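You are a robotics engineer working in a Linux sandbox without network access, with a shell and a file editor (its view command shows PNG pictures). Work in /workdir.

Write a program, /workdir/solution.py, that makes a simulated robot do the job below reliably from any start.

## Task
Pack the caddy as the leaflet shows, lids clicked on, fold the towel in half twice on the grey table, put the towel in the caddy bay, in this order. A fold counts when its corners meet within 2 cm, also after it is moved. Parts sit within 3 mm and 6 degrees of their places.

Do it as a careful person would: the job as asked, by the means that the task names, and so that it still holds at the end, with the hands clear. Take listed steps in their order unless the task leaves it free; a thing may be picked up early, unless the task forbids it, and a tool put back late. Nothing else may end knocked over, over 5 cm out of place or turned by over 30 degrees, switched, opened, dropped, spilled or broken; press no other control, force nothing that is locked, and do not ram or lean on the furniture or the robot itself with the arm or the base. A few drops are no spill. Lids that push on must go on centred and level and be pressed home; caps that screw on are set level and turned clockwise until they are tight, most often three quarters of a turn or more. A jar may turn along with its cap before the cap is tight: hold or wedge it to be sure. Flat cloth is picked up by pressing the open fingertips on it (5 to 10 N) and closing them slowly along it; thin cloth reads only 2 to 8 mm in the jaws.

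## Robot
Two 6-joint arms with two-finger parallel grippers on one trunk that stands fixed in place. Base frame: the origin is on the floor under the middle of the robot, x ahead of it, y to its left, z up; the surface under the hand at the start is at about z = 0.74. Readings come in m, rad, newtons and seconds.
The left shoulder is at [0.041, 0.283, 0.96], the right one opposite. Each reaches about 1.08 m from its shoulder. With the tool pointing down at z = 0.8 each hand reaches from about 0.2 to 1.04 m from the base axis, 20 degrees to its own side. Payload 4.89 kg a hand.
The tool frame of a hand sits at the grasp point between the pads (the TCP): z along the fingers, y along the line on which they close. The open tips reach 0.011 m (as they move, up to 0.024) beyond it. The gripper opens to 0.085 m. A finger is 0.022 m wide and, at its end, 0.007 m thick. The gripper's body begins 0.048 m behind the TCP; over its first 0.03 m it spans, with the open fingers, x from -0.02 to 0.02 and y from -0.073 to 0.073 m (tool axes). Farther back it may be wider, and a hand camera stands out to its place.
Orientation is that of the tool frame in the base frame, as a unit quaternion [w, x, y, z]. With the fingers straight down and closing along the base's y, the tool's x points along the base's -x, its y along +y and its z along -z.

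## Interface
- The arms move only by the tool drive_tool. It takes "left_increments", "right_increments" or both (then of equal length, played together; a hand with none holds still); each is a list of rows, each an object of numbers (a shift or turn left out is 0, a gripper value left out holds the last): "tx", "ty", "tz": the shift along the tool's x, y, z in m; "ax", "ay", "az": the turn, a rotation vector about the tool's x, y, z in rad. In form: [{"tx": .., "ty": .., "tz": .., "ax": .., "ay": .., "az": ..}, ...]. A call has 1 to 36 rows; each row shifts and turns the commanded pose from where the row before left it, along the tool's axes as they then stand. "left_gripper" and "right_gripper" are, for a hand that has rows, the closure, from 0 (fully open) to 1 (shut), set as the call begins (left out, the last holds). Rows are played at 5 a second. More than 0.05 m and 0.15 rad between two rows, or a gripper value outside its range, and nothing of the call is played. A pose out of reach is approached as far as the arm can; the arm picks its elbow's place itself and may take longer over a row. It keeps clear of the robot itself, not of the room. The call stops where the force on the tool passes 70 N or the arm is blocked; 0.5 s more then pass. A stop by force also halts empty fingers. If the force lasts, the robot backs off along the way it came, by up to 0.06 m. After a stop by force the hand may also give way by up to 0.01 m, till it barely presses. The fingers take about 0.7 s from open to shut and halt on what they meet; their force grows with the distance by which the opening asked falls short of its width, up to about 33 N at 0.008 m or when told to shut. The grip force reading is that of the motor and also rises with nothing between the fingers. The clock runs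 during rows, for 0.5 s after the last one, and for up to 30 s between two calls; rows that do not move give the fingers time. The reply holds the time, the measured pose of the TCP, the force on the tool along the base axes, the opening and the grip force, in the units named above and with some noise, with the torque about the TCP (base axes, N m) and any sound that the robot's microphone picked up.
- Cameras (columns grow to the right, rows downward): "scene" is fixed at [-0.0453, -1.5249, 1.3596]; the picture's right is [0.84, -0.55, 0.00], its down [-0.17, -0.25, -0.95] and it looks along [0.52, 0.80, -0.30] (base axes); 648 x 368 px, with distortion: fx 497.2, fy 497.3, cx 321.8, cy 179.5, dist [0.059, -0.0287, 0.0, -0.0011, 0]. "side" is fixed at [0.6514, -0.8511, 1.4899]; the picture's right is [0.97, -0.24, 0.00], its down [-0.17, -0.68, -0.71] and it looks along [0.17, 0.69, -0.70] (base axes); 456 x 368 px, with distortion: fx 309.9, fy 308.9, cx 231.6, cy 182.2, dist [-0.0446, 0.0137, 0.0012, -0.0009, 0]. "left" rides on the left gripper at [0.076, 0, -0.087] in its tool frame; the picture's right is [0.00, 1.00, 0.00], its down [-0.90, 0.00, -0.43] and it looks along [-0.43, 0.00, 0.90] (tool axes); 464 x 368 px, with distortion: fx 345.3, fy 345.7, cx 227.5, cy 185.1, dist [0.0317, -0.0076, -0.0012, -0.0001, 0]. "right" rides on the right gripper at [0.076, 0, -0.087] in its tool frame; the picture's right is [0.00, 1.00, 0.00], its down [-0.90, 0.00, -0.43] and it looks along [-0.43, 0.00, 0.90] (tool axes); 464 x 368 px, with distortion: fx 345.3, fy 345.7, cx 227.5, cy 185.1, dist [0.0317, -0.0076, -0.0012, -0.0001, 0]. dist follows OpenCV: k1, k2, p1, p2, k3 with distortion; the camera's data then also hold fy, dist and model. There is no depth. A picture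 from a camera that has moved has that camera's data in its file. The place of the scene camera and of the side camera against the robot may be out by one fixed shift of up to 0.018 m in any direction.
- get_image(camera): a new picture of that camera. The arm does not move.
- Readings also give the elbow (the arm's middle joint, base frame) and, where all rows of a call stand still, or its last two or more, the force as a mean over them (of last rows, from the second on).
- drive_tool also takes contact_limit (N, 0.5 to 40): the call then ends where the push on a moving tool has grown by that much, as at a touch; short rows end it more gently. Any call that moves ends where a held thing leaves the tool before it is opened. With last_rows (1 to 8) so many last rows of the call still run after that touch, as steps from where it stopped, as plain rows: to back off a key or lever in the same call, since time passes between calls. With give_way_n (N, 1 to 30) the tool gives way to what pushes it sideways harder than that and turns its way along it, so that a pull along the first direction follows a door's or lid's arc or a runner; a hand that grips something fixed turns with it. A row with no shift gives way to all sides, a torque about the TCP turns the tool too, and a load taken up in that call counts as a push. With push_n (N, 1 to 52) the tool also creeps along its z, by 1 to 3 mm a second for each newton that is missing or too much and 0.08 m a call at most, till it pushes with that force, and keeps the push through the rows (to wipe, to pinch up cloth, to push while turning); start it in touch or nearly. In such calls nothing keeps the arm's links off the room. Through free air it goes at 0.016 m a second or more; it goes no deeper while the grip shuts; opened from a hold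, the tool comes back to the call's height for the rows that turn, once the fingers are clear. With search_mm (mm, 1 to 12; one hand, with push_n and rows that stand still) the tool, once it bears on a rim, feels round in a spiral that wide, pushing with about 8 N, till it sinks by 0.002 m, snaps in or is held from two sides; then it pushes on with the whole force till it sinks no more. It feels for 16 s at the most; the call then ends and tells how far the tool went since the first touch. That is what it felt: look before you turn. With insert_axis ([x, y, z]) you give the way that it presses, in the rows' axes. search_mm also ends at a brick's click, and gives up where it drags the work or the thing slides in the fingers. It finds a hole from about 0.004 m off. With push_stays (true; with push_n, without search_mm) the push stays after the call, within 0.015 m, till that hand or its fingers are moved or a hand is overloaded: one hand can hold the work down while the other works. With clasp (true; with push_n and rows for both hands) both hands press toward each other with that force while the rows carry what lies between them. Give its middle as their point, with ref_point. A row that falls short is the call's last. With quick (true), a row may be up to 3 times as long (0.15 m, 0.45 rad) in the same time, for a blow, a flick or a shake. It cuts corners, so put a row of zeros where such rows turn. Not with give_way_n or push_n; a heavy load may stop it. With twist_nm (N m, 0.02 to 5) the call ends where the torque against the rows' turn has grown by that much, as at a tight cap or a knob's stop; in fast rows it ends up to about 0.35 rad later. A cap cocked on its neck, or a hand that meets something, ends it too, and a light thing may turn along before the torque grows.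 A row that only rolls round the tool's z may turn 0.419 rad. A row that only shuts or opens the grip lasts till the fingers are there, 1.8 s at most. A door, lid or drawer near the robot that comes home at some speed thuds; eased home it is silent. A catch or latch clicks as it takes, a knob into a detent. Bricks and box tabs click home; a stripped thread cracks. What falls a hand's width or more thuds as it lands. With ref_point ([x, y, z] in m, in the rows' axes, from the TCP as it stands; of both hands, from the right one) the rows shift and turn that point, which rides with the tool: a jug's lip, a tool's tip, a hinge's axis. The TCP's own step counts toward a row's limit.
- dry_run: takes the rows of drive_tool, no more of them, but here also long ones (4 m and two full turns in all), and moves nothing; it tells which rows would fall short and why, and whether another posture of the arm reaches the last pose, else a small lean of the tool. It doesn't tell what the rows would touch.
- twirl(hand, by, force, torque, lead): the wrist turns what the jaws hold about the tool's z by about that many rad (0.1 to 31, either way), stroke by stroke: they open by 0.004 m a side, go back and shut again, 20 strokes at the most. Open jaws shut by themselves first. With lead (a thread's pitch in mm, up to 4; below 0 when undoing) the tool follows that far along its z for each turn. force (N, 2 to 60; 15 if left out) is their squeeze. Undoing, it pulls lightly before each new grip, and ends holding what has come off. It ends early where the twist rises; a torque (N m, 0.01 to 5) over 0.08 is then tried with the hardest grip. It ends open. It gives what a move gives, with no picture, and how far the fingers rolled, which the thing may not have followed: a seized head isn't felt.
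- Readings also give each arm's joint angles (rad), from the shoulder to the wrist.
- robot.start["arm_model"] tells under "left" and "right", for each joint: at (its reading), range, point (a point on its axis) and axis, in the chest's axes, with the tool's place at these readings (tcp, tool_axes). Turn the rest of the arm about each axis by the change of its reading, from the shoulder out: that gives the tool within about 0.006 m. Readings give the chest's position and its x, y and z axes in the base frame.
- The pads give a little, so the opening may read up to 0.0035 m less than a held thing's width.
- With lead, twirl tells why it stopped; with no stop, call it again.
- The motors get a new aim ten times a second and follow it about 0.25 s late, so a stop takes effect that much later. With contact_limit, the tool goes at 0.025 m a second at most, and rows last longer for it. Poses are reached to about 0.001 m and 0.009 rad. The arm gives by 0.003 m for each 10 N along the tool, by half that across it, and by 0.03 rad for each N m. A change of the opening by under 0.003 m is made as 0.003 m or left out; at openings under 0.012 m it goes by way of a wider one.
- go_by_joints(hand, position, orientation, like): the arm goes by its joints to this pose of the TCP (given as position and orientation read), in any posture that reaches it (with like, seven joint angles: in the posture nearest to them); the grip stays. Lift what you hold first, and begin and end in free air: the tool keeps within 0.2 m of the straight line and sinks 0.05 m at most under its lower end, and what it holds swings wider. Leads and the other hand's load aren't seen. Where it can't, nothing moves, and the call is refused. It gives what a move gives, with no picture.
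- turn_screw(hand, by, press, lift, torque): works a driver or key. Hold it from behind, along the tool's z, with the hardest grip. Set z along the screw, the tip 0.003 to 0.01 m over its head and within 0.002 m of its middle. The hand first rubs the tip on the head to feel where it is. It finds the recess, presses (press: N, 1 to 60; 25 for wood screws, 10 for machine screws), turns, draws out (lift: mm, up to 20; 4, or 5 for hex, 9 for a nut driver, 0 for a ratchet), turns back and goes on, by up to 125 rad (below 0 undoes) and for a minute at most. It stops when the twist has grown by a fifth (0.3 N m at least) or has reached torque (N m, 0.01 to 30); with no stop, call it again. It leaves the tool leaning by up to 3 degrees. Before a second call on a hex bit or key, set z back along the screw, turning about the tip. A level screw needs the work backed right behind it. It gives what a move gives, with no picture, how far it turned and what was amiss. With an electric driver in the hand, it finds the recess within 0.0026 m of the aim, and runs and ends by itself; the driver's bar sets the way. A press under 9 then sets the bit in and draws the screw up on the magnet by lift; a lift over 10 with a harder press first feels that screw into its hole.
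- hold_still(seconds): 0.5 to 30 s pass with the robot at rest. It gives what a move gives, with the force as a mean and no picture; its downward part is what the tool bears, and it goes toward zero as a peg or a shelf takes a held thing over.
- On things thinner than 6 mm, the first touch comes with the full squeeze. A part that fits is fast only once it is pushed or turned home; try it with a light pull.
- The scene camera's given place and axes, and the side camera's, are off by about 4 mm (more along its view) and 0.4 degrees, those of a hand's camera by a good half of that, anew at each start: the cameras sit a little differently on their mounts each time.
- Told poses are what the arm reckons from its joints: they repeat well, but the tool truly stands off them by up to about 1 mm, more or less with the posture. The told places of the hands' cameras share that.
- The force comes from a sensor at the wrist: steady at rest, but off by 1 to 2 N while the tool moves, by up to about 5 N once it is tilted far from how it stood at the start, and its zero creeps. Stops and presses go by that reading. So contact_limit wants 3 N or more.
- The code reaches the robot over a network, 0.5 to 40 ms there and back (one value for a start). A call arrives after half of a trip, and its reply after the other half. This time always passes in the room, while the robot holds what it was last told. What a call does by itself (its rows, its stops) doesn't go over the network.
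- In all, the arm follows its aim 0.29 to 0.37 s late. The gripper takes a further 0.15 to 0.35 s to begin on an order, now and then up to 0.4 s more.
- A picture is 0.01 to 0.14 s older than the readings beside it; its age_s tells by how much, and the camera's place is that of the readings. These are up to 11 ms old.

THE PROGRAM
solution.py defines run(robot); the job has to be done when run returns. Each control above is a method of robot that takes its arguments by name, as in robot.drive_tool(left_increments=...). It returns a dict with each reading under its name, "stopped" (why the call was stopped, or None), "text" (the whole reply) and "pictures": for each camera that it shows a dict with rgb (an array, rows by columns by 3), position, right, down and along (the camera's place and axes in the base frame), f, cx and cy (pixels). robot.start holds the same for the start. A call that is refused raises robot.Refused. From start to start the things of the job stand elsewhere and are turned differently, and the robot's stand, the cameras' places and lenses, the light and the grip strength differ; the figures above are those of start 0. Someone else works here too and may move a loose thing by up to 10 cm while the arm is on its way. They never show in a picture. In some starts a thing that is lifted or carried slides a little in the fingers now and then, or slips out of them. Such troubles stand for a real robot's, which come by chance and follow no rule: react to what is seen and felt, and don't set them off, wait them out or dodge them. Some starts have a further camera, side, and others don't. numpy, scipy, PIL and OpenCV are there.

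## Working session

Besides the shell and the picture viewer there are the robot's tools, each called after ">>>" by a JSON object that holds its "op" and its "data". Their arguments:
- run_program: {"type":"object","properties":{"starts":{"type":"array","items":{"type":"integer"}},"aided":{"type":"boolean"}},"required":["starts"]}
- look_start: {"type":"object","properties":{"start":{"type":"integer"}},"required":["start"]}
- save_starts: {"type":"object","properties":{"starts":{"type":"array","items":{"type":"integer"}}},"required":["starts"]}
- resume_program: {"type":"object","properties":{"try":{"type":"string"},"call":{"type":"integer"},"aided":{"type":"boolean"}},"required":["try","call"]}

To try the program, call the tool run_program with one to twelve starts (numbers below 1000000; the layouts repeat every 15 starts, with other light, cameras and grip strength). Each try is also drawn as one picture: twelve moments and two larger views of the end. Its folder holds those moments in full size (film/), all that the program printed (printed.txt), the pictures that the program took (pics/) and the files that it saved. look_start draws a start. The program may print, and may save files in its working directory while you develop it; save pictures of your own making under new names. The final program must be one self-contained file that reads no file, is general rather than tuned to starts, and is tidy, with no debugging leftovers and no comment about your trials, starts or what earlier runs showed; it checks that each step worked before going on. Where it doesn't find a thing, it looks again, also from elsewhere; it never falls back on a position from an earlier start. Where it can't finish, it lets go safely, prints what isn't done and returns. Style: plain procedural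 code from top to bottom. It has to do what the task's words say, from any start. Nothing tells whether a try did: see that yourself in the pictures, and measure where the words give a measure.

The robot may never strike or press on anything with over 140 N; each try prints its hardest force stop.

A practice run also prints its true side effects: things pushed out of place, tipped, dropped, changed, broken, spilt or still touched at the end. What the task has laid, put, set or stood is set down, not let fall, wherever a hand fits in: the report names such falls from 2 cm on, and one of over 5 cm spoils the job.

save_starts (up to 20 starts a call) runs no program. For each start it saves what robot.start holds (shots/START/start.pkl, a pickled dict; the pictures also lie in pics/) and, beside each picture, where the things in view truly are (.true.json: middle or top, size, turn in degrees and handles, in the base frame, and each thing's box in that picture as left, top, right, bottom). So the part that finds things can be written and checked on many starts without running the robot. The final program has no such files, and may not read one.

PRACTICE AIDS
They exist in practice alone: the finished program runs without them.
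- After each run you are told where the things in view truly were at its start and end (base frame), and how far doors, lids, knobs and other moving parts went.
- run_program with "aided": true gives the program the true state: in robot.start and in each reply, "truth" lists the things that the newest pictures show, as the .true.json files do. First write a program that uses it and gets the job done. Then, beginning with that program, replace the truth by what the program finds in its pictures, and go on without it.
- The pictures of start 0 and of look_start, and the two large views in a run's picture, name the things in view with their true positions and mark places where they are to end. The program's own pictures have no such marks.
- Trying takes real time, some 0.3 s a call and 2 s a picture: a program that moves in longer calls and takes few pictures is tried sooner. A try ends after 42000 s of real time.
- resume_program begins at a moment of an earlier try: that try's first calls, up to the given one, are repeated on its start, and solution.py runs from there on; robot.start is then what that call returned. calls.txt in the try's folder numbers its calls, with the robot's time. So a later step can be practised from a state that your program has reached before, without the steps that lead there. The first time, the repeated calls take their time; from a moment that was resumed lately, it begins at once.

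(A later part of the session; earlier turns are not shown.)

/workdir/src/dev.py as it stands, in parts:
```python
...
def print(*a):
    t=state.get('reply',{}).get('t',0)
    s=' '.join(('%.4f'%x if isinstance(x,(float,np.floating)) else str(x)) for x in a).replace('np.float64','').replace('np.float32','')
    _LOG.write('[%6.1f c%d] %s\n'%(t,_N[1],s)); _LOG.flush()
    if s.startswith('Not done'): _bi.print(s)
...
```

>>> {"op": "run_program", "data": {"starts": [152,144,146,149,153,124,18,48,123,33,49,64], "aided": true}}

```text
start 152: the program ran to its end; ended at 117 s after 73 calls; force stops 0; side effects: none; picture: runs/044_start152/film.png
truly, at the start (base frame, m): training caddy middle [0.769, -0.433, 0.77], turned -94.0 degrees; caddy divider middle [0.965, -0.324, 0.782], turned -90.0 degrees; caddy divider middle [0.965, -0.36, 0.782], turned -90.0 degrees; caddy divider middle [0.965, -0.396, 0.782], turned -90.0 degrees; black stopwatch middle [0.969, -0.593, 0.75], turned -96.0 degrees; sports bottle middle [0.823, 0.06, 0.81], turned 23.0 degrees; sports bottle middle [0.989, -0.079, 0.81], turned 21.0 degrees; sports bottle middle [0.656, -0.04, 0.81], turned -32.0 degrees; sports bottle middle [1.054, 0.056, 0.81], turned 107.0 degrees; bottle lid middle [0.668, 0.045, 0.757], turned 158.0 degrees; bottle lid middle [0.77, -0.057, 0.757], turned -74.0 degrees; bottle lid middle [0.918, -0.171, 0.757], turned -143.0 degrees; bottle lid middle [0.69, -0.134, 0.757], turned -141.0 degrees; towel middle [0.854, 0.268, 0.756], its own corners [[0.921, 0.364, 0.743], [0.934, 0.206, 0.743], [0.834, 0.229, 0.787], [0.688, 0.36, 0.743]], 41% lying open; grey table top [0.945, -0.125, 0.74], turned -90.0 degrees; caddy bay top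 [0.737, -0.403, 0.744], turned -94.0 degrees
truly, at the end (base frame, m): training caddy middle [0.768, -0.433, 0.77], turned -94.0 degrees; caddy divider middle [0.87, -0.344, 0.782], turned -94.0 degrees; caddy divider middle [0.865, -0.412, 0.782], turned -94.0 degrees; caddy divider middle [0.86, -0.48, 0.782], turned -94.0 degrees; black stopwatch middle [0.969, -0.593, 0.75], turned -96.0 degrees; sports bottle middle [0.823, 0.06, 0.81], turned 23.0 degrees; sports bottle middle [0.989, -0.079, 0.81], turned 21.0 degrees; sports bottle middle [0.656, -0.04, 0.81], turned -32.0 degrees; sports bottle middle [1.054, 0.056, 0.81], turned 107.0 degrees; bottle lid middle [0.668, 0.045, 0.757], turned 158.0 degrees; bottle lid middle [0.77, -0.057, 0.757], turned -74.0 degrees; bottle lid middle [0.918, -0.171, 0.757], turned -143.0 degrees; bottle lid middle [0.69, -0.134, 0.757], turned -141.0 degrees; towel middle [0.854, 0.268, 0.756], its own corners [[0.921, 0.364, 0.743], [0.934, 0.206, 0.743], [0.834, 0.229, 0.787], [0.688, 0.36, 0.743]], 41% lying open; grey table top [0.945, -0.125, 0.74], turned -90.0 degrees; caddy bay top [0.737, -0.403, 0.744], turned -94.0 degrees

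start 144: the program ran to its end; ended at 49 s after 31 calls; force stops 0; side effects: tc divider3 is still touched; picture: runs/044_start144/film.png
truly, at the start (base frame, m): training caddy middle [0.75, -0.524, 0.77], turned -89.0 degrees; caddy divider middle [0.965, -0.424, 0.782], turned -90.0 degrees; caddy divider middle [0.965, -0.46, 0.782], turned -90.0 degrees; caddy divider middle [0.965, -0.496, 0.782], turned -90.0 degrees; black stopwatch middle [0.886, -0.768, 0.75], turned 74.0 degrees; sports bottle middle [0.857, -0.064, 0.81], turned 41.0 degrees; sports bottle middle [0.923, -0.272, 0.81], turned -129.0 degrees; sports bottle middle [0.995, -0.119, 0.81], turned -101.0 degrees; sports bottle middle [1.016, 0.011, 0.81], turned -29.0 degrees; bottle lid middle [0.723, -0.012, 0.757], turned -169.0 degrees; bottle lid middle [0.73, -0.138, 0.757], turned 172.0 degrees; bottle lid middle [0.823, -0.276, 0.757], turned -6.0 degrees; bottle lid middle [0.652, -0.223, 0.757], turned -81.0 degrees; towel middle [0.788, 0.179, 0.757], its own corners [[0.855, 0.273, 0.744], [0.87, 0.116, 0.742], [0.766, 0.089, 0.79], [0.622, 0.268, 0.743]], 41% lying open; grey table top [0.945, -0.225, 0.74], turned -90.0 degrees; caddy bay top [0.716, -0.497, 0.744], turned -89.0 degrees
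truly, at the end (base frame, m): training caddy middle [0.75, -0.524, 0.77], turned -89.0 degrees; caddy divider middle [0.965, -0.424, 0.782], turned -90.0 degrees; caddy divider middle [0.965, -0.46, 0.782], turned -90.0 degrees; caddy divider middle [0.848, -0.573, 0.928], turned -170.0 degrees; black stopwatch middle [0.886, -0.768, 0.75], turned 74.0 degrees; sports bottle middle [0.857, -0.064, 0.81], turned 41.0 degrees; sports bottle middle [0.923, -0.272, 0.81], turned -129.0 degrees; sports bottle middle [0.995, -0.119, 0.81], turned -101.0 degrees; sports bottle middle [1.016, 0.011, 0.81], turned -29.0 degrees; bottle lid middle [0.723, -0.012, 0.757], turned -169.0 degrees; bottle lid middle [0.73, -0.138, 0.757], turned 172.0 degrees; bottle lid middle [0.823, -0.276, 0.757], turned -6.0 degrees; bottle lid middle [0.652, -0.223, 0.757], turned -81.0 degrees; towel middle [0.788, 0.179, 0.757], its own corners [[0.855, 0.273, 0.744], [0.87, 0.116, 0.742], [0.766, 0.089, 0.79], [0.622, 0.268, 0.743]], 41% lying open; caddy bay top [0.716, -0.497, 0.744], turned -89.0 degrees; caddy leaflet middle [1.165, -0.444, 0.873], turned -93.0 degrees

start 146: the program ran to its end; ended at 276 s after 150 calls; force stops 0; side effects: none; picture: runs/044_start146/film.png
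truly, at the start (base frame, m): training caddy middle [0.778, -0.333, 0.77], turned -88.0 degrees; caddy divider middle [0.965, -0.224, 0.782], turned -90.0 degrees; caddy divider middle [0.965, -0.26, 0.782], turned -90.0 degrees; caddy divider middle [0.965, -0.296, 0.782], turned -90.0 degrees; black stopwatch middle [0.886, -0.586, 0.75], turned -71.0 degrees; sports bottle middle [0.977, -0.112, 0.81], turned -65.0 degrees; sports bottle middle [0.662, 0.051, 0.81], turned -147.0 degrees; sports bottle middle [0.831, 0.045, 0.81], turned -83.0 degrees; sports bottle middle [0.963, 0.119, 0.81], turned -25.0 degrees; bottle lid middle [0.842, 0.18, 0.757], turned 168.0 degrees; bottle lid middle [0.788, -0.094, 0.757], turned -141.0 degrees; bottle lid middle [0.693, 0.184, 0.757], turned -128.0 degrees; bottle lid middle [0.879, -0.054, 0.757], turned 169.0 degrees; towel middle [0.835, 0.397, 0.757], its own corners [[0.86, 0.486, 0.743], [0.942, 0.344, 0.746], [0.829, 0.284, 0.783], [0.651, 0.443, 0.743]], 40% lying open; grey table top [0.945, -0.025, 0.74], turned -90.0 degrees; caddy bay top [0.743, -0.307, 0.744], turned -88.0 degrees
truly, at the end (base frame, m): training caddy middle [0.777, -0.333, 0.77], turned -88.0 degrees; caddy divider middle [0.868, -0.234, 0.782], turned -88.0 degrees; caddy divider middle [0.87, -0.302, 0.782], turned -88.0 degrees; caddy divider middle [0.874, -0.37, 0.782], turned 92.0 degrees; black stopwatch middle [0.886, -0.586, 0.75], turned -71.0 degrees; sports bottle middle [0.977, -0.112, 0.81], turned -65.0 degrees; sports bottle middle [0.662, 0.051, 0.81], turned -147.0 degrees; sports bottle middle [0.831, 0.045, 0.81], turned -83.0 degrees; sports bottle middle [0.963, 0.119, 0.81], turned -25.0 degrees; bottle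 lid middle [0.842, 0.18, 0.757], turned 168.0 degrees; bottle lid middle [0.788, -0.094, 0.757], turned -141.0 degrees; bottle lid middle [0.693, 0.184, 0.757], turned -128.0 degrees; bottle lid middle [0.879, -0.054, 0.757], turned 169.0 degrees; towel middle [0.835, 0.397, 0.757], its own corners [[0.86, 0.486, 0.743], [0.942, 0.344, 0.746], [0.829, 0.284, 0.783], [0.651, 0.443, 0.743]], 40% lying open; grey table top [0.945, -0.025, 0.74], turned -90.0 degrees; caddy bay top [0.742, -0.307, 0.744], turned -88.0 degrees

start 149: the program ran to its end; ended at 226 s after 128 calls; force stops 0; side effects: none; picture: runs/044_start149/film.png
truly, at the start (base frame, m): training caddy middle [0.757, -0.336, 0.77], turned -88.0 degrees; caddy divider middle [0.965, -0.274, 0.782], turned -90.0 degrees; caddy divider middle [0.965, -0.31, 0.782], turned -90.0 degrees; caddy divider middle [0.965, -0.346, 0.782], turned -90.0 degrees; black stopwatch middle [0.973, -0.444, 0.75], turned 143.0 degrees; sports bottle middle [1.017, -0.046, 0.81], turned -141.0 degrees; sports bottle middle [0.729, -0.088, 0.81], turned -31.0 degrees; sports bottle middle [0.828, -0.101, 0.81], turned 156.0 degrees; sports bottle middle [0.698, 0.025, 0.81], turned 102.0 degrees; bottle lid middle [0.998, 0.133, 0.757], turned 96.0 degrees; bottle lid middle [0.965, -0.192, 0.757], turned 130.0 degrees; bottle lid middle [0.908, 0.124, 0.757], turned 125.0 degrees; bottle lid middle [0.823, 0.002, 0.757], turned -69.0 degrees; towel middle [0.798, 0.34, 0.756], its own corners [[0.865, 0.443, 0.743], [0.878, 0.291, 0.742], [0.72, 0.183, 0.743], [0.653, 0.434, 0.743]], 41% lying open; grey table top [0.945, -0.075, 0.74], turned -90.0 degrees; caddy bay top [0.723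, -0.31, 0.744], turned -88.0 degrees
truly, at the end (base frame, m): training caddy middle [0.754, -0.336, 0.77], turned -88.0 degrees; caddy divider middle [0.845, -0.237, 0.782], turned -88.0 degrees; caddy divider middle [0.847, -0.305, 0.782], turned -88.0 degrees; caddy divider middle [0.85, -0.373, 0.782], turned -88.0 degrees; black stopwatch middle [0.973, -0.444, 0.75], turned 143.0 degrees; sports bottle middle [1.017, -0.046, 0.81], turned -141.0 degrees; sports bottle middle [0.729, -0.088, 0.81], turned -31.0 degrees; sports bottle middle [0.828, -0.101, 0.81], turned 156.0 degrees; sports bottle middle [0.698, 0.025, 0.81], turned 102.0 degrees; bottle lid middle [0.998, 0.133, 0.757], turned 96.0 degrees; bottle lid middle [0.965, -0.192, 0.757], turned 130.0 degrees; bottle lid middle [0.908, 0.124, 0.757], turned 125.0 degrees; bottle lid middle [0.823, 0.002, 0.757], turned -69.0 degrees; towel middle [0.798, 0.34, 0.756], its own corners [[0.865, 0.443, 0.743], [0.878, 0.291, 0.742], [0.72, 0.183, 0.743], [0.653, 0.434, 0.743]], 41% lying open; grey table top [0.945, -0.075, 0.74], turned -90.0 degrees; caddy bay top [0.719, -0.31, 0.744], turned -88.0 degrees

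start 153: the program ran to its end; ended at 48 s after 31 calls; force stops 0; side effects: tc divider3 is still touched; picture: runs/044_start153/film.png
truly, at the start (base frame, m): training caddy middle [0.77, -0.474, 0.77], turned -87.0 degrees; caddy divider middle [0.965, -0.374, 0.782], turned -90.0 degrees; caddy divider middle [0.965, -0.41, 0.782], turned -90.0 degrees; caddy divider middle [0.965, -0.446, 0.782], turned -90.0 degrees; black stopwatch middle [0.973, -0.536, 0.75], turned 9.0 degrees; sports bottle middle [0.858, -0.229, 0.81], turned 112.0 degrees; sports bottle middle [1.034, 0.133, 0.81], turned 106.0 degrees; sports bottle middle [0.951, -0.066, 0.81], turned -102.0 degrees; sports bottle middle [0.956, -0.201, 0.81], turned -54.0 degrees; bottle lid middle [0.831, -0.035, 0.757], turned -54.0 degrees; bottle lid middle [0.725, -0.146, 0.757], turned -106.0 degrees; bottle lid middle [0.737, -0.227, 0.757], turned -169.0 degrees; bottle lid middle [0.691, -0.051, 0.757], turned -165.0 degrees; towel middle [0.816, 0.234, 0.756], its own corners [[0.887, 0.331, 0.744], [0.895, 0.172, 0.743], [0.808, 0.181, 0.785], [0.65, 0.316, 0.743]], 40% lying open; grey table top [0.945, -0.175, 0.74], turned -90.0 degrees; caddy bay top [0.735, -0.448, 0.744], turned -87.0 degrees
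truly, at the end (base frame, m): training caddy middle [0.77, -0.474, 0.77], turned -87.0 degrees; caddy divider middle [0.965, -0.374, 0.782], turned -90.0 degrees; caddy divider middle [0.965, -0.41, 0.782], turned -90.0 degrees; caddy divider middle [0.87, -0.465, 0.931], turned -174.0 degrees; black stopwatch middle [0.973, -0.536, 0.75], turned 9.0 degrees; sports bottle middle [0.858, -0.229, 0.81], turned 112.0 degrees; sports bottle middle [1.034, 0.133, 0.81], turned 106.0 degrees; sports bottle middle [0.951, -0.066, 0.81], turned -102.0 degrees; sports bottle middle [0.956, -0.201, 0.81], turned -54.0 degrees; bottle lid middle [0.831, -0.035, 0.757], turned -54.0 degrees; bottle lid middle [0.725, -0.146, 0.757], turned -106.0 degrees; bottle lid middle [0.737, -0.227, 0.757], turned -169.0 degrees; bottle lid middle [0.691, -0.051, 0.757], turned -165.0 degrees; towel middle [0.816, 0.234, 0.756], its own corners [[0.887, 0.331, 0.744], [0.895, 0.172, 0.743], [0.808, 0.181, 0.785], [0.65, 0.316, 0.743]], 40% lying open; grey table top [0.945, -0.175, 0.74], turned -90.0 degrees; caddy bay top [0.735, -0.448, 0.744], turned -87.0 degrees

start 124: the program ran to its end; ended at 265 s after 199 calls; force stops 0; side effects: none; picture: runs/044_start124/film.png
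truly, at the start (base frame, m): training caddy middle [0.77, -0.477, 0.77], turned -90.0 degrees; caddy divider middle [0.965, -0.424, 0.782], turned -90.0 degrees; caddy divider middle [0.965, -0.46, 0.782], turned -90.0 degrees; caddy divider middle [0.965, -0.496, 0.782], turned -90.0 degrees; black stopwatch middle [0.9, -0.753, 0.75], turned -17.0 degrees; sports bottle middle [0.914, -0.262, 0.81], turned -102.0 degrees; sports bottle middle [0.927, 0.035, 0.81], turned -37.0 degrees; sports bottle middle [1.006, -0.258, 0.81], turned 91.0 degrees; sports bottle middle [0.946, -0.065, 0.81], turned 97.0 degrees; bottle lid middle [0.69, -0.228, 0.757], turned 74.0 degrees; bottle lid middle [0.664, -0.039, 0.757], turned -147.0 degrees; bottle lid middle [0.849, -0.073, 0.757], turned -64.0 degrees; bottle lid middle [0.798, -0.201, 0.757], turned 117.0 degrees; towel middle [0.789, 0.163, 0.756], its own corners [[0.856, 0.258, 0.744], [0.876, 0.099, 0.743], [0.751, 0.114, 0.81], [0.619, 0.255, 0.743]], 42% lying open; grey table top [0.945, -0.225, 0.74], turned -90.0 degrees; caddy bay top [0.736, -0.449, 0.744], turned -90.0 degrees
truly, at the end (base frame, m): training caddy middle [0.77, -0.477, 0.77], turned -90.0 degrees; caddy divider middle [0.965, -0.424, 0.782], turned -90.0 degrees; caddy divider middle [0.965, -0.46, 0.782], turned -90.0 degrees; caddy divider middle [0.965, -0.496, 0.782], turned -90.0 degrees; black stopwatch middle [0.9, -0.753, 0.75], turned -17.0 degrees; sports bottle middle [0.914, -0.262, 0.81], turned -102.0 degrees; sports bottle middle [0.971, 0.033, 0.81], turned -36.0 degrees; sports bottle middle [1.006, -0.258, 0.81], turned 91.0 degrees; sports bottle middle [1.003, -0.059, 0.81], turned 103.0 degrees; bottle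 lid middle [0.69, -0.228, 0.757], turned 74.0 degrees; bottle lid middle [0.719, -0.047, 0.757], turned -158.0 degrees; bottle lid middle [0.91, -0.047, 0.757], turned -60.0 degrees; bottle lid middle [0.798, -0.201, 0.757], turned 117.0 degrees; towel middle [0.775, 0.02, 0.747], its own corners [[0.577, 0.159, 0.733], [0.582, -0.116, 0.747], [0.962, -0.1, 0.75], [0.98, 0.131, 0.75]], 90% lying open; grey table top [0.945, -0.225, 0.74], turned -90.0 degrees; caddy bay top [0.736, -0.449, 0.744], turned -90.0 degrees

start 18: the program ran to its end; ended at 266 s after 199 calls; force stops 0; side effects: none; picture: runs/044_start18/film.png
truly, at the start (base frame, m): training caddy middle [0.77, -0.474, 0.77], turned -87.0 degrees; caddy divider middle [0.965, -0.374, 0.782], turned -90.0 degrees; caddy divider middle [0.965, -0.41, 0.782], turned -90.0 degrees; caddy divider middle [0.965, -0.446, 0.782], turned -90.0 degrees; black stopwatch middle [0.973, -0.536, 0.75], turned 9.0 degrees; sports bottle middle [0.858, -0.229, 0.81], turned 112.0 degrees; sports bottle middle [1.034, 0.133, 0.81], turned 106.0 degrees; sports bottle middle [0.951, -0.066, 0.81], turned -102.0 degrees; sports bottle middle [0.956, -0.201, 0.81], turned -54.0 degrees; bottle lid middle [0.831, -0.035, 0.757], turned -54.0 degrees; bottle lid middle [0.725, -0.146, 0.757], turned -106.0 degrees; bottle lid middle [0.737, -0.227, 0.757], turned -169.0 degrees; bottle lid middle [0.691, -0.051, 0.757], turned -165.0 degrees; towel middle [0.816, 0.234, 0.756], its own corners [[0.887, 0.331, 0.744], [0.895, 0.172, 0.743], [0.808, 0.181, 0.785], [0.65, 0.316, 0.743]], 40% lying open; grey table top [0.945, -0.175, 0.74], turned -90.0 degrees; caddy bay top [0.735,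 -0.448, 0.744], turned -87.0 degrees
truly, at the end (base frame, m): training caddy middle [0.77, -0.474, 0.77], turned -87.0 degrees; caddy divider middle [0.965, -0.374, 0.782], turned -90.0 degrees; caddy divider middle [0.965, -0.41, 0.782], turned -90.0 degrees; caddy divider middle [0.965, -0.446, 0.782], turned -90.0 degrees; black stopwatch middle [0.973, -0.536, 0.75], turned 9.0 degrees; sports bottle middle [0.858, -0.229, 0.81], turned 112.0 degrees; sports bottle middle [1.034, 0.133, 0.81], turned 106.0 degrees; sports bottle middle [1.005, -0.065, 0.81], turned -90.0 degrees; sports bottle middle [0.956, -0.201, 0.81], turned -54.0 degrees; bottle lid middle [0.95, -0.031, 0.757], turned -84.0 degrees; bottle lid middle [0.728, -0.132, 0.757], turned -109.0 degrees; bottle lid middle [0.737, -0.227, 0.757], turned -169.0 degrees; bottle lid middle [0.802, 0.014, 0.757], turned 158.0 degrees; towel middle [0.774, 0.023, 0.746], its own corners [[0.578, 0.166, 0.735], [0.575, -0.107, 0.735], [0.974, -0.101, 0.758], [0.976, 0.134, 0.751]], 91% lying open; grey table top [0.945, -0.175, 0.74], turned -90.0 degrees; caddy bay top [0.735, -0.448, 0.744], turned -87.0 degrees

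start 48: the program ran to its end; ended at 265 s after 199 calls; force stops 0; side effects: none; picture: runs/044_start48/film.png
truly, at the start (base frame, m): training caddy middle [0.77, -0.474, 0.77], turned -87.0 degrees; caddy divider middle [0.965, -0.374, 0.782], turned -90.0 degrees; caddy divider middle [0.965, -0.41, 0.782], turned -90.0 degrees; caddy divider middle [0.965, -0.446, 0.782], turned -90.0 degrees; black stopwatch middle [0.973, -0.536, 0.75], turned 9.0 degrees; sports bottle middle [0.858, -0.229, 0.81], turned 112.0 degrees; sports bottle middle [1.034, 0.133, 0.81], turned 106.0 degrees; sports bottle middle [0.951, -0.066, 0.81], turned -102.0 degrees; sports bottle middle [0.956, -0.201, 0.81], turned -54.0 degrees; bottle lid middle [0.831, -0.035, 0.757], turned -54.0 degrees; bottle lid middle [0.725, -0.146, 0.757], turned -106.0 degrees; bottle lid middle [0.737, -0.227, 0.757], turned -169.0 degrees; bottle lid middle [0.691, -0.051, 0.757], turned -165.0 degrees; towel middle [0.816, 0.234, 0.756], its own corners [[0.887, 0.331, 0.744], [0.895, 0.172, 0.743], [0.808, 0.181, 0.785], [0.65, 0.316, 0.743]], 40% lying open; grey table top [0.945, -0.175, 0.74], turned -90.0 degrees; caddy bay top [0.735, -0.448, 0.744], turned -87.0 degrees
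truly, at the end (base frame, m): training caddy middle [0.77, -0.474, 0.77], turned -87.0 degrees; caddy divider middle [0.965, -0.374, 0.782], turned -90.0 degrees; caddy divider middle [0.965, -0.41, 0.782], turned -90.0 degrees; caddy divider middle [0.965, -0.446, 0.782], turned -90.0 degrees; black stopwatch middle [0.973, -0.536, 0.75], turned 9.0 degrees; sports bottle middle [0.858, -0.229, 0.81], turned 112.0 degrees; sports bottle middle [1.034, 0.133, 0.81], turned 106.0 degrees; sports bottle middle [1.02, -0.058, 0.81], turned -85.0 degrees; sports bottle middle [0.956, -0.201, 0.81], turned -54.0 degrees; bottle lid middle [0.912, -0.046, 0.757], turned -58.0 degrees; bottle lid middle [0.948, 0.017, 0.757], turned -114.0 degrees; bottle lid middle [0.737, -0.227, 0.757], turned -169.0 degrees; bottle lid middle [0.834, -0.002, 0.757], turned -173.0 degrees; towel middle [0.772, 0.024, 0.746], its own corners [[0.577, 0.164, 0.729], [0.574, -0.111, 0.735], [0.971, -0.095, 0.747], [0.98, 0.137, 0.743]], 91% lying open; grey table top [0.945, -0.175, 0.74], turned -90.0 degrees; caddy bay top [0.735, -0.448, 0.744], turned -87.0 degrees

start 123: the program ran to its end; ended at 265 s after 198 calls; force stops 0; side effects: tc towel is still touched; picture: runs/044_start123/film.png
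truly, at the start (base frame, m): training caddy middle [0.77, -0.474, 0.77], turned -87.0 degrees; caddy divider middle [0.965, -0.374, 0.782], turned -90.0 degrees; caddy divider middle [0.965, -0.41, 0.782], turned -90.0 degrees; caddy divider middle [0.965, -0.446, 0.782], turned -90.0 degrees; black stopwatch middle [0.973, -0.537, 0.75], turned 8.0 degrees; sports bottle middle [0.858, -0.23, 0.81], turned 112.0 degrees; sports bottle middle [1.034, 0.133, 0.81], turned 106.0 degrees; sports bottle middle [0.951, -0.067, 0.81], turned -102.0 degrees; sports bottle middle [0.956, -0.201, 0.81], turned -54.0 degrees; bottle lid middle [0.831, -0.035, 0.757], turned -54.0 degrees; bottle lid middle [0.725, -0.146, 0.757], turned -106.0 degrees; bottle lid middle [0.737, -0.227, 0.757], turned -169.0 degrees; bottle lid middle [0.691, -0.051, 0.757], turned -165.0 degrees; towel middle [0.816, 0.233, 0.756], its own corners [[0.888, 0.33, 0.744], [0.895, 0.172, 0.743], [0.808, 0.181, 0.785], [0.65, 0.316, 0.743]], 40% lying open; grey table top [0.945, -0.175, 0.74], turned -90.0 degrees; caddy bay top [0.735, -0.448, 0.744], turned -87.0 degrees
truly, at the end (base frame, m): training caddy middle [0.77, -0.474, 0.77], turned -87.0 degrees; caddy divider middle [0.965, -0.374, 0.782], turned -90.0 degrees; caddy divider middle [0.965, -0.41, 0.782], turned -90.0 degrees; caddy divider middle [0.965, -0.446, 0.782], turned -90.0 degrees; black stopwatch middle [0.973, -0.537, 0.75], turned 8.0 degrees; sports bottle middle [0.858, -0.23, 0.81], turned 112.0 degrees; sports bottle middle [1.034, 0.133, 0.81], turned 106.0 degrees; sports bottle middle [0.997, -0.058, 0.81], turned -109.0 degrees; sports bottle middle [0.956, -0.201, 0.81], turned -54.0 degrees; bottle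 lid middle [0.95, -0.022, 0.757], turned -82.0 degrees; bottle lid middle [0.725, -0.145, 0.757], turned -105.0 degrees; bottle lid middle [0.737, -0.227, 0.757], turned -169.0 degrees; bottle lid middle [0.853, -0.058, 0.757], turned -162.0 degrees; towel middle [0.774, 0.022, 0.746], its own corners [[0.573, 0.16, 0.739], [0.574, -0.116, 0.735], [0.971, -0.104, 0.753], [0.958, 0.117, 0.756]], 92% lying open; grey table top [0.945, -0.175, 0.74], turned -90.0 degrees; caddy bay top [0.735, -0.448, 0.744], turned -87.0 degrees

start 33: the program ran to its end; ended at 265 s after 191 calls; force stops 0; side effects: tc towel is still touched; picture: runs/044_start33/film.png
truly, at the start (base frame, m): training caddy middle [0.77, -0.474, 0.77], turned -87.0 degrees; caddy divider middle [0.965, -0.374, 0.782], turned -90.0 degrees; caddy divider middle [0.965, -0.41, 0.782], turned -90.0 degrees; caddy divider middle [0.965, -0.446, 0.782], turned -90.0 degrees; black stopwatch middle [0.973, -0.536, 0.75], turned 9.0 degrees; sports bottle middle [0.858, -0.229, 0.81], turned 112.0 degrees; sports bottle middle [1.034, 0.133, 0.81], turned 106.0 degrees; sports bottle middle [0.951, -0.066, 0.81], turned -102.0 degrees; sports bottle middle [0.956, -0.201, 0.81], turned -54.0 degrees; bottle lid middle [0.831, -0.035, 0.757], turned -54.0 degrees; bottle lid middle [0.725, -0.146, 0.757], turned -106.0 degrees; bottle lid middle [0.737, -0.227, 0.757], turned -169.0 degrees; bottle lid middle [0.691, -0.051, 0.757], turned -165.0 degrees; towel middle [0.816, 0.234, 0.756], its own corners [[0.887, 0.331, 0.744], [0.895, 0.172, 0.743], [0.808, 0.181, 0.785], [0.65, 0.316, 0.743]], 40% lying open; grey table top [0.945, -0.175, 0.74], turned -90.0 degrees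; caddy bay top [0.735, -0.448, 0.744], turned -87.0 degrees
truly, at the end (base frame, m): training caddy middle [0.77, -0.474, 0.77], turned -87.0 degrees; caddy divider middle [0.965, -0.374, 0.782], turned -90.0 degrees; caddy divider middle [0.965, -0.41, 0.782], turned -90.0 degrees; caddy divider middle [0.965, -0.446, 0.782], turned -90.0 degrees; black stopwatch middle [0.973, -0.536, 0.75], turned 9.0 degrees; sports bottle middle [0.858, -0.229, 0.81], turned 112.0 degrees; sports bottle middle [1.034, 0.133, 0.81], turned 106.0 degrees; sports bottle middle [1.019, -0.062, 0.81], turned -79.0 degrees; sports bottle middle [0.956, -0.201, 0.81], turned -54.0 degrees; bottle lid middle [0.942, -0.031, 0.757], turned -76.0 degrees; bottle lid middle [0.734, -0.126, 0.757], turned -115.0 degrees; bottle lid middle [0.737, -0.227, 0.757], turned -169.0 degrees; bottle lid middle [0.835, -0.064, 0.757], turned -175.0 degrees; towel middle [0.772, 0.024, 0.746], its own corners [[0.576, 0.164, 0.728], [0.574, -0.112, 0.733], [0.97, -0.104, 0.752], [0.963, 0.124, 0.742]], 91% lying open; grey table top [0.945, -0.175, 0.74], turned -90.0 degrees; caddy bay top [0.735, -0.448, 0.744], turned -87.0 degrees

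start 49: the program ran to its end; ended at 265 s after 165 calls; force stops 0; side effects: tc towel is still touched; picture: runs/044_start49/film.png
truly, at the start (base frame, m): training caddy middle [0.77, -0.477, 0.77], turned -90.0 degrees; caddy divider middle [0.965, -0.424, 0.782], turned -90.0 degrees; caddy divider middle [0.965, -0.46, 0.782], turned -90.0 degrees; caddy divider middle [0.965, -0.496, 0.782], turned -90.0 degrees; black stopwatch middle [0.901, -0.753, 0.75], turned -17.0 degrees; sports bottle middle [0.914, -0.261, 0.81], turned -102.0 degrees; sports bottle middle [0.927, 0.035, 0.81], turned -37.0 degrees; sports bottle middle [1.006, -0.257, 0.81], turned 91.0 degrees; sports bottle middle [0.946, -0.064, 0.81], turned 97.0 degrees; bottle lid middle [0.69, -0.228, 0.757], turned 74.0 degrees; bottle lid middle [0.664, -0.039, 0.757], turned -147.0 degrees; bottle lid middle [0.849, -0.073, 0.757], turned -64.0 degrees; bottle lid middle [0.798, -0.2, 0.757], turned 117.0 degrees; towel middle [0.789, 0.164, 0.756], its own corners [[0.856, 0.259, 0.744], [0.876, 0.1, 0.743], [0.751, 0.115, 0.81], [0.619, 0.256, 0.743]], 42% lying open; caddy bay top [0.736, -0.449, 0.744], turned -90.0 degrees
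truly, at the end (base frame, m): training caddy middle [0.77, -0.477, 0.77], turned -90.0 degrees; caddy divider middle [0.965, -0.424, 0.782], turned -90.0 degrees; caddy divider middle [0.965, -0.46, 0.782], turned -90.0 degrees; caddy divider middle [0.965, -0.496, 0.782], turned -90.0 degrees; black stopwatch middle [0.901, -0.753, 0.75], turned -17.0 degrees; sports bottle middle [0.914, -0.261, 0.81], turned -102.0 degrees; sports bottle middle [0.929, 0.035, 0.81], turned -37.0 degrees; sports bottle middle [1.006, -0.257, 0.81], turned 91.0 degrees; sports bottle middle [0.997, -0.059, 0.81], turned 111.0 degrees; bottle lid middle [0.69, -0.228, 0.757], turned 74.0 degrees; bottle lid middle [0.881, 0.018, 0.757], turned -147.0 degrees; bottle lid middle [0.929, -0.051, 0.757], turned -72.0 degrees; bottle lid middle [0.798, -0.2, 0.757], turned 117.0 degrees; towel middle [0.782, 0.112, 0.748], its own corners [[0.633, 0.203, 0.743], [0.858, 0.311, 0.754], [0.641, 0.024, 0.749], [0.862, -0.1, 0.746]], 58% lying open; caddy bay top [0.736, -0.449, 0.744], turned -90.0 degrees

start 64: the program ran to its end; ended at 266 s after 195 calls; force stops 0; side effects: tc towel is still touched; picture: runs/044_start64/film.png
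truly, at the start (base frame, m): training caddy middle [0.77, -0.477, 0.77], turned -90.0 degrees; caddy divider middle [0.965, -0.424, 0.782], turned -90.0 degrees; caddy divider middle [0.965, -0.46, 0.782], turned -90.0 degrees; caddy divider middle [0.965, -0.496, 0.782], turned -90.0 degrees; black stopwatch middle [0.901, -0.753, 0.75], turned -17.0 degrees; sports bottle middle [0.914, -0.261, 0.81], turned -102.0 degrees; sports bottle middle [0.927, 0.035, 0.81], turned -37.0 degrees; sports bottle middle [1.006, -0.257, 0.81], turned 91.0 degrees; sports bottle middle [0.946, -0.064, 0.81], turned 97.0 degrees; bottle lid middle [0.69, -0.228, 0.757], turned 74.0 degrees; bottle lid middle [0.664, -0.039, 0.757], turned -147.0 degrees; bottle lid middle [0.849, -0.073, 0.757], turned -64.0 degrees; bottle lid middle [0.798, -0.2, 0.757], turned 117.0 degrees; towel middle [0.789, 0.164, 0.756], its own corners [[0.856, 0.259, 0.744], [0.876, 0.1, 0.743], [0.751, 0.115, 0.81], [0.619, 0.256, 0.743]], 42% lying open; caddy bay top [0.736, -0.449, 0.744], turned -90.0 degrees
truly, at the end (base frame, m): training caddy middle [0.77, -0.477, 0.77], turned -90.0 degrees; caddy divider middle [0.965, -0.424, 0.782], turned -90.0 degrees; caddy divider middle [0.965, -0.46, 0.782], turned -90.0 degrees; caddy divider middle [0.965, -0.496, 0.782], turned -90.0 degrees; black stopwatch middle [0.901, -0.753, 0.75], turned -17.0 degrees; sports bottle middle [0.914, -0.261, 0.81], turned -102.0 degrees; sports bottle middle [0.972, 0.033, 0.81], turned -38.0 degrees; sports bottle middle [1.006, -0.257, 0.81], turned 91.0 degrees; sports bottle middle [1.006, -0.057, 0.81], turned 106.0 degrees; bottle lid middle [0.69, -0.228, 0.757], turned 74.0 degrees; bottle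 lid middle [0.852, -0.008, 0.757], turned -140.0 degrees; bottle lid middle [0.953, -0.05, 0.757], turned -67.0 degrees; bottle lid middle [0.798, -0.2, 0.757], turned 117.0 degrees; towel middle [0.773, 0.015, 0.746], its own corners [[0.575, 0.15, 0.727], [0.578, -0.124, 0.741], [0.975, -0.098, 0.763], [0.952, 0.099, 0.744]], 90% lying open; caddy bay top [0.736, -0.449, 0.744], turned -90.0 degrees
```

```bash
cd /workdir; for s in 124 18 48 123 33 49 64; do echo "== $s"; python3 - $s <<'E'
import sys,re
out=''
for l in open('/workdir/runs/044_start%s/log.txt'%sys.argv[1]):
    m=re.search(r'PEEK (spread|flattened|recurled) (\[\[.*?\]\])',l)
    if m: out+=' %s %s'%(m[1][:4],eval(m[2])[3])+('\n' if m[1]!='x' else '')
    if 'VARIANT' in l: out+='   V'+l.split()[-1]
    if ' tip [' in l: out+=' tip'+l.split(' tip ')[1].strip()
    if 'flattening' in l: out+=' reads '+l.split()[-1]
    if 'Trying' in l: out+=l[:120]
print(out)
E
done
```

```text
== 124
 spre [978, 140, 22]
   V0 tip[0.9802 0.1431] reads 0.0025 flat [981, 136, 13]
   V0 tip[0.9793 0.1411] reads 0.0 flat [984, 138, 11]
 recu [977, 134, 15]
   V1 tip[0.9769 0.1368] reads 0.0 flat [982, 134, 10]
   V1 tip[0.9806 0.1366] reads 0.0025 flat [982, 135, 7]
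 recu [980, 133, 9]
   V2 tip[0.9785 0.1356] reads 0.004 flat [983, 136, 6]
   V2 tip[0.9809 0.1388] reads 0.0035 flat [983, 136, 6]
 recu [980, 131, 10]
   V0
== 18
 spre [981, 137, 18]
   V1 tip[0.9797 0.1384] reads 0.0 flat [981, 139, 10]
   V1 tip[0.9761 0.1398] reads 0.0 flat [979, 140, 9]
 recu [973, 134, 18]
   V2 tip[0.9712 0.1351] reads 0.0032 flat [978, 138, 13]
   V2 tip[0.9745 0.1392] reads 0.0028 flat [980, 139, 9]
 recu [974, 135, 12]
   V0 tip[0.9711 0.1357] reads 0.0024 flat [980, 138, 8]
   V0 tip[0.9755 0.1386] reads 0.0 flat [983, 138, 8]
 recu [976, 134, 11]
   V1
== 48
 spre [981, 141, 13]
   V2 tip[0.9824 0.141 ] reads 0.0 flat [982, 139, 8]
   V2 tip[0.9801 0.1397] reads 0.0 flat [980, 139, 8]
 recu [976, 138, 11]
   V0 tip[0.9765 0.137 ] reads 0.0027 flat [977, 139, 3]
   V0 tip[0.9765 0.1394] reads 0.0027 flat [981, 140, 3]
 recu [978, 136, 3]
   V1 tip[0.9775 0.1355] reads 0.0042 flat [980, 138, 3]
   V1 tip[0.9786 0.1382] reads 0.003 flat [980, 139, 3]
 recu [980, 137, 3]
   V2
== 123
 spre [983, 142, 17]
   V1 tip[0.983  0.1416] reads 0.0016 flat [983, 145, 8]
   V1 tip[0.9797 0.144 ] reads 0.0 flat [984, 144, 8]
 recu [981, 139, 9]
   V2 tip[0.9782 0.14  ] reads 0.0043 flat [982, 144, 7]
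   V2 tip[0.9797 0.1425] reads 0.0036 flat [984, 143, 7]
 recu [979, 140, 11]
   V0 tip[0.978  0.1396] reads 0.0036 flat [985, 143, 8]
   V0 tip[0.9825 0.1424] reads 0.0029 flat [985, 144, 6]

== 33
 spre [981, 139, 15]
   V2 tip[0.9797 0.1426] reads 0.0029 flat [980, 142, 9]
   V2 tip[0.9785 0.1426] reads 0.0 flat [978, 141, 8]
 recu [976, 139, 11]
   V0 tip[0.9751 0.1408] reads 0.0023 flat [982, 141, 3]
   V0 tip[0.9785 0.1424] reads 0.0 flat [982, 143, 3]
 recu [981, 140, 3]
   V1 tip[0.9784 0.1414] reads 0.0035 flat [982, 141, 3]
   V1 tip[0.9795 0.1424] reads 0.0032
== 49
[ 117.5 c77] Trying again: the towel slipped or caught: stopped in row 17 (right hand): the held thing left the tool; th
== 64
 spre [977, 138, 17]
   V1 tip[0.98   0.1391] reads 0.0032 flat [978, 132, 3]
   V1 tip[0.9776 0.1339] reads 0.004 flat [978, 126, 3]
 recu [980, 127, 3]
   V2 tip[0.9781 0.13  ] reads 0.004 flat [978, 122, 3]
   V2 tip[0.9761 0.1261] reads 0.004 flat [979, 124, 3]
 recu [980, 125, 3]
   V0 tip[0.9785 0.1287] reads 0.0032 flat [979, 125, 3]
   V0 tip[0.9775 0.1284] reads 0.0036 flat [979, 125, 3]
```

```bash
cd /workdir && for s in 152 144 153 146 149; do echo "== $s"; grep -vE 'find_|calibrated|read_leaflet' runs/044_start$s/log.txt | cut -c1-250 | tail -45; done
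```

```text
== 152
[  42.1 c28] track [ 0.0005 -0.0002 -0.001 ] 61 0.9677
[  49.7 c33] divider at (0, 0) [ -0.3445  -0.1888 -12.1613] [ 0.7  0.  -0.6]
[  52.6 c34] divider short 0.0005 [ 0.2 -0.2  0.2]
[  72.7 c46] track [-0.0008  0.0001  0.001 ] 54 0.9444
[  76.8 c48] divider at (0, 0) [  0.4751   0.119  -12.3613] [ 2.4 -0.5 -1. ]
[  79.7 c49] divider short -0.0003 [ 1.6 -0.3  0.2]
[ 101.6 c63] track [-0.0001  0.0006  0.0006] 56 0.9286
[ 108.9 c68] divider at (0, 0) [  0.1012  -0.2902 -12.3613] [ 0.7  0.  -1.1]
[ 111.9 c69] divider short 0.0000 [ 0.4 -0.2 -0.5]
[ 114.3 c71] DIVIDERS DONE
[ 117.0 c73] TRUE [([129.0, 68.0], 42), ([129.0, -0.0], 42), ([129.0, -68.0], 42)]
[ 117.0 c73] wall 116.6548
== 144
[  49.1 c31] STOPPED the right hand fell short of its goal
[  49.1 c31] wall 45.1464
== 153
[  48.0 c31] STOPPED the right hand fell short of its goal
[  48.0 c31] wall 43.7829
== 146
[  80.5 c51] lie ('divider', 'grey') 0.7200 [ 0.8577 -0.3137  0.7777] axes [ 0.1263 -0.9919 -0.0115] [0.9135 0.1118 0.3912]
[  80.5 c51] TRUE [([225.0, 75.0], 42), ([224.0, 39.0], 42), ([115.0, -11.0], 34)]
[  80.5 c51] LIE [114. -10.] 34 normal [0.9135 0.1118 0.3912] top [ 0.1263 -0.9919 -0.0115]
[  80.5 c51] seize ('right', array([ 0.8614, -0.3134,  0.7857, -0.2952, -0.0263,  0.1283]), 0.085, 0.076) off (array([-0.0083, -0.    ,  0.7551,  0.733 ,  0.    ,  0.    ]), (0.13962634015954634))
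[ 119.0 c69] lie ('divider', 'grey') 0.8300 [ 0.7485 -0.3112  0.7482] axes [-0.0704 -0.9973  0.0199] [ 0.0601 -0.0242 -0.9979]
[ 119.0 c69] TRUE [([225.0, 75.0], 42), ([224.0, 39.0], 42), ([6.0, -4.0], 6)]
[ 119.0 c69] LIE [ 5. -4.] 6 normal [ 0. -0. -1.] top [-0.0698 -0.9976  0.    ]
[ 119.0 c69] seize ('right', array([ 0.7489, -0.3062,  0.762 ,  0.    ,  0.    ,  1.501 ]), 0.077, 0.063) off (array([ 0.005, -0.   ,  0.758,  0.   ,  0.   ,  0.   ]), (0.0))
[ 162.3 c89] lie ('divider', 'grey') 0.7700 [ 0.6032 -0.0206  0.7428] axes [-0.9997  0.0004 -0.0227] [ 0.0227 -0.008  -0.9997]
[ 162.3 c89] TRUE [([225.0, 75.0], 42), ([224.0, 39.0], 42), ([-130.0, 292.0], 2)]
[ 162.3 c89] LIE [-130.  291.] 2 normal [-0. -0. -1.] top [-1.      0.0005  0.    ]
[ 162.3 c89] seize ('right', array([ 0.5648, -0.0206,  0.7415,  1.5708, -0.0008,  1.5703]), 0.017, 0.003) off (array([ 0.    ,  0.0326,  0.7818,  0.    , -1.0123,  0.    ]), (0.5585053606381858))
[ 190.2 c100] track [-0.0002 -0.     -0.0006] 52 1.0000
[ 194.5 c102] divider at (0, 0) [  0.1647   0.0128 -11.7924] [-0.2 -0.1  0.5]
[ 197.6 c103] divider short 0.0012 [-0.3  0.3  1.4]
[ 206.2 c107] divider top -0.0004
[ 227.2 c120] track [-0.0004  0.0005 -0.0015] 56 0.9286
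[ 234.7 c125] divider at (0, 0) [  0.5646   0.3692 -11.1613] [ 3.  -1.2  2.2]
[ 237.8 c126] divider short 0.0002 [1.1 0.5 2.5]
[ 260.5 c140] track [-0.0005 -0.0004  0.0037] 61 0.9344
[ 268.0 c145] divider at (0, 0) [ -0.0389   0.0593 -11.5613] [0.7 0.7 0.6]
[ 271.3 c146] divider short -0.0003 [0.9 0.8 1.8]
[ 273.5 c148] DIVIDERS DONE
[ 276.2 c150] TRUE [([129.0, 69.0], 42), ([128.0, 0.0], 42), ([130.0, -68.0], 42)]
[ 276.2 c150] wall 266.6543
== 149
[  76.4 c49] lie ('divider', 'grey') 0.7400 [ 0.8545 -0.26    0.7657] axes [ 0.1793 -0.9829  0.0432] [ 0.6281  0.0805 -0.774 ]
[  76.4 c49] TRUE [([244.0, 27.0], 42), ([242.0, -9.0], 42), ([132.0, 45.0], 25)]
[  76.4 c49] LIE [134.  45.] 27 normal [ 0.6281  0.0805 -0.774 ] top [ 0.1793 -0.9829  0.0432]
[  76.4 c49] seize ('right', array([ 0.8524, -0.2598,  0.779 ,  0.1661, -0.0133,  0.1839]), 0.085, 0.076) off (array([ 0.0062, -0.    ,  0.7541, -0.5236, -0.    ,  0.    ]), (0.0))
[ 116.4 c69] lie ('divider', 'grey') 0.7700 [ 0.6032 -0.0186  0.7426] axes [-0.9998  0.0106 -0.0177] [ 0.0177 -0.0056 -0.9998]
[ 116.4 c69] TRUE [([244.0, 27.0], 42), ([242.0, -9.0], 42), ([-108.0, 295.0], 2)]
[ 116.4 c69] LIE [-109.  295.] 2 normal [-0.  0. -1.] top [-0.9999  0.0107  0.    ]
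[ 116.4 c69] seize ('right', array([ 0.5648, -0.0181,  0.7415,  1.5707, -0.0168,  1.5601]), 0.017, 0.003) off (array([ 0.    ,  0.0326,  0.7818, -0.    , -1.0123,  0.    ]), (0.5585053606381858))
[ 143.9 c80] track [-0.0003 -0.0003  0.0001] 49 1.0000
[ 151.4 c85] divider at (0, 0) [ -0.2207   0.1937 -11.8924] [3.5 0.8 1.6]
[ 154.4 c86] divider short 0.0006 [ 0.5 -0.2  1.8]
[ 162.7 c90] divider top -0.0008
[ 181.3 c101] track [-0.0014 -0.0001 -0.0007] 49 0.9623
[ 188.6 c106] divider at (0, 0) [  0.9712   0.4371 -11.9613] [1.3 0.3 0.9]
[ 191.8 c107] divider short -0.0007 [ 0.4 -0.2  1.6]
[ 214.1 c121] track [-0.0014  0.0005 -0.0002] 57 0.9500
[ 218.1 c123] divider at (0, 0) [  0.3706   0.2204 -11.4613] [ 3.1 -0.1  1.4]
[ 221.2 c124] divider short 0.0001 [0.6 0.1 2. ]
[ 223.6 c126] DIVIDERS DONE
[ 226.3 c128] TRUE [([128.0, 68.0], 42), ([128.0, 0.0], 42), ([128.0, -68.0], 42)]
[ 226.3 c128] wall 220.6460
```

```bash
cd /workdir && diff src_bak_033/e_towel.py e_towel_looped.py; echo =========; diff src_bak_033/e_towel.py e_towel_turnover.py
```

```text
262,263c262,267
<     for _ in range(5):
<         pinch("left", tip, way, 45 * DEGREE, BITE)
---
>     for turn in range(6):
>         yaw = wrapped(bearing(way) - np.pi / 2)
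>         overturned = abs(yaw) < 145 * DEGREE and (turn > 0 or state["variant"])
>         note("round", turn, round(yaw / DEGREE), overturned)
>         pinch("left", tip, way, yaw if overturned else 45 * DEGREE, BITE)
>         overturned = abs(wrapped(pose_of("left")[5] - yaw)) < 1.0
269c273
<             if tips and 0.228 < length(tips[0] - tips_of("left")[:2]) < 0.27:
---
>             if tips and 0.228 < length(tips[0] - tips_of("left")[:2]) < 0.27 and (overturned or turn > 2):
271c275
<             points, tip = (points, tips[-1]) if tips else trail()
---
>             points, tip = (points, tips[0]) if tips else trail()
=========
317a318,342
> def take_near_hem():
>     corners = overhanging_corners()
>     take_hem({hand: corners[hand] - (0.0, SIDE[hand] * HEM_INSET) for hand in HANDS}, ROLLS, 0.065)
> 
> 
> def draw_out(hems, height):
>     """Drape the towel by the hem in the hands, which turns it over; its other hem comes to lie at the x's given."""
>     drape(TOWEL_WIDTH - 2 * HEM_INSET, TOWEL_LENGTH - HEM_DEPTH - 0.008, state["middle"], (-90, 90), hems, height)
> 
> 
> def turn_over():
>     """A pinch leaves a corner creased. Turn the towel over, so that the creases will point into the fold.
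> 
>     The one corner that has none yet ends on top; it gets one, which holds it down on the others.
>     """
>     hem = state["edge"] - OVERHANG - 0.004
>     take_near_hem()
>     draw_out((hem, hem), 0.025)
>     unpinch(HANDS, (0.025, 0.0, 0.025))
>     peek("turned")
>     tip = np.array([hem + TOWEL_LENGTH - 0.01, state["middle"] + TOWEL_WIDTH / 2])
>     pinch("left", tip, heading(-135 * DEGREE), -45 * DEGREE, BITE)
>     unpinch(["left"])
> 
> 
320d344
<     corners = overhanging_corners()
322c346
<     take_hem({hand: corners[hand] - (0.0, SIDE[hand] * HEM_INSET) for hand in HANDS}, ROLLS, 0.065)
---
>     take_near_hem()
325c349
<         drape(span, TOWEL_LENGTH - HEM_DEPTH - 0.008, y, (-90, 90), edge - OVERHANG + 0.008 + longer, 0.035)
---
>         draw_out(edge - OVERHANG + 0.008 + longer, 0.035)
341c365
<     y, xs = right[1] + TOWEL_WIDTH / 2 + 0.001, lower[:, 0] + 0.002 - np.clip(longer, -0.008, 0.008)
---
>     y, xs = right[1] + TOWEL_WIDTH / 2 + 0.001, lower[:, 0] + 0.002 + 0.006 * state["variant"] - np.clip(longer, -0.008, 0.008)
466a491
>                 turn_over()
```

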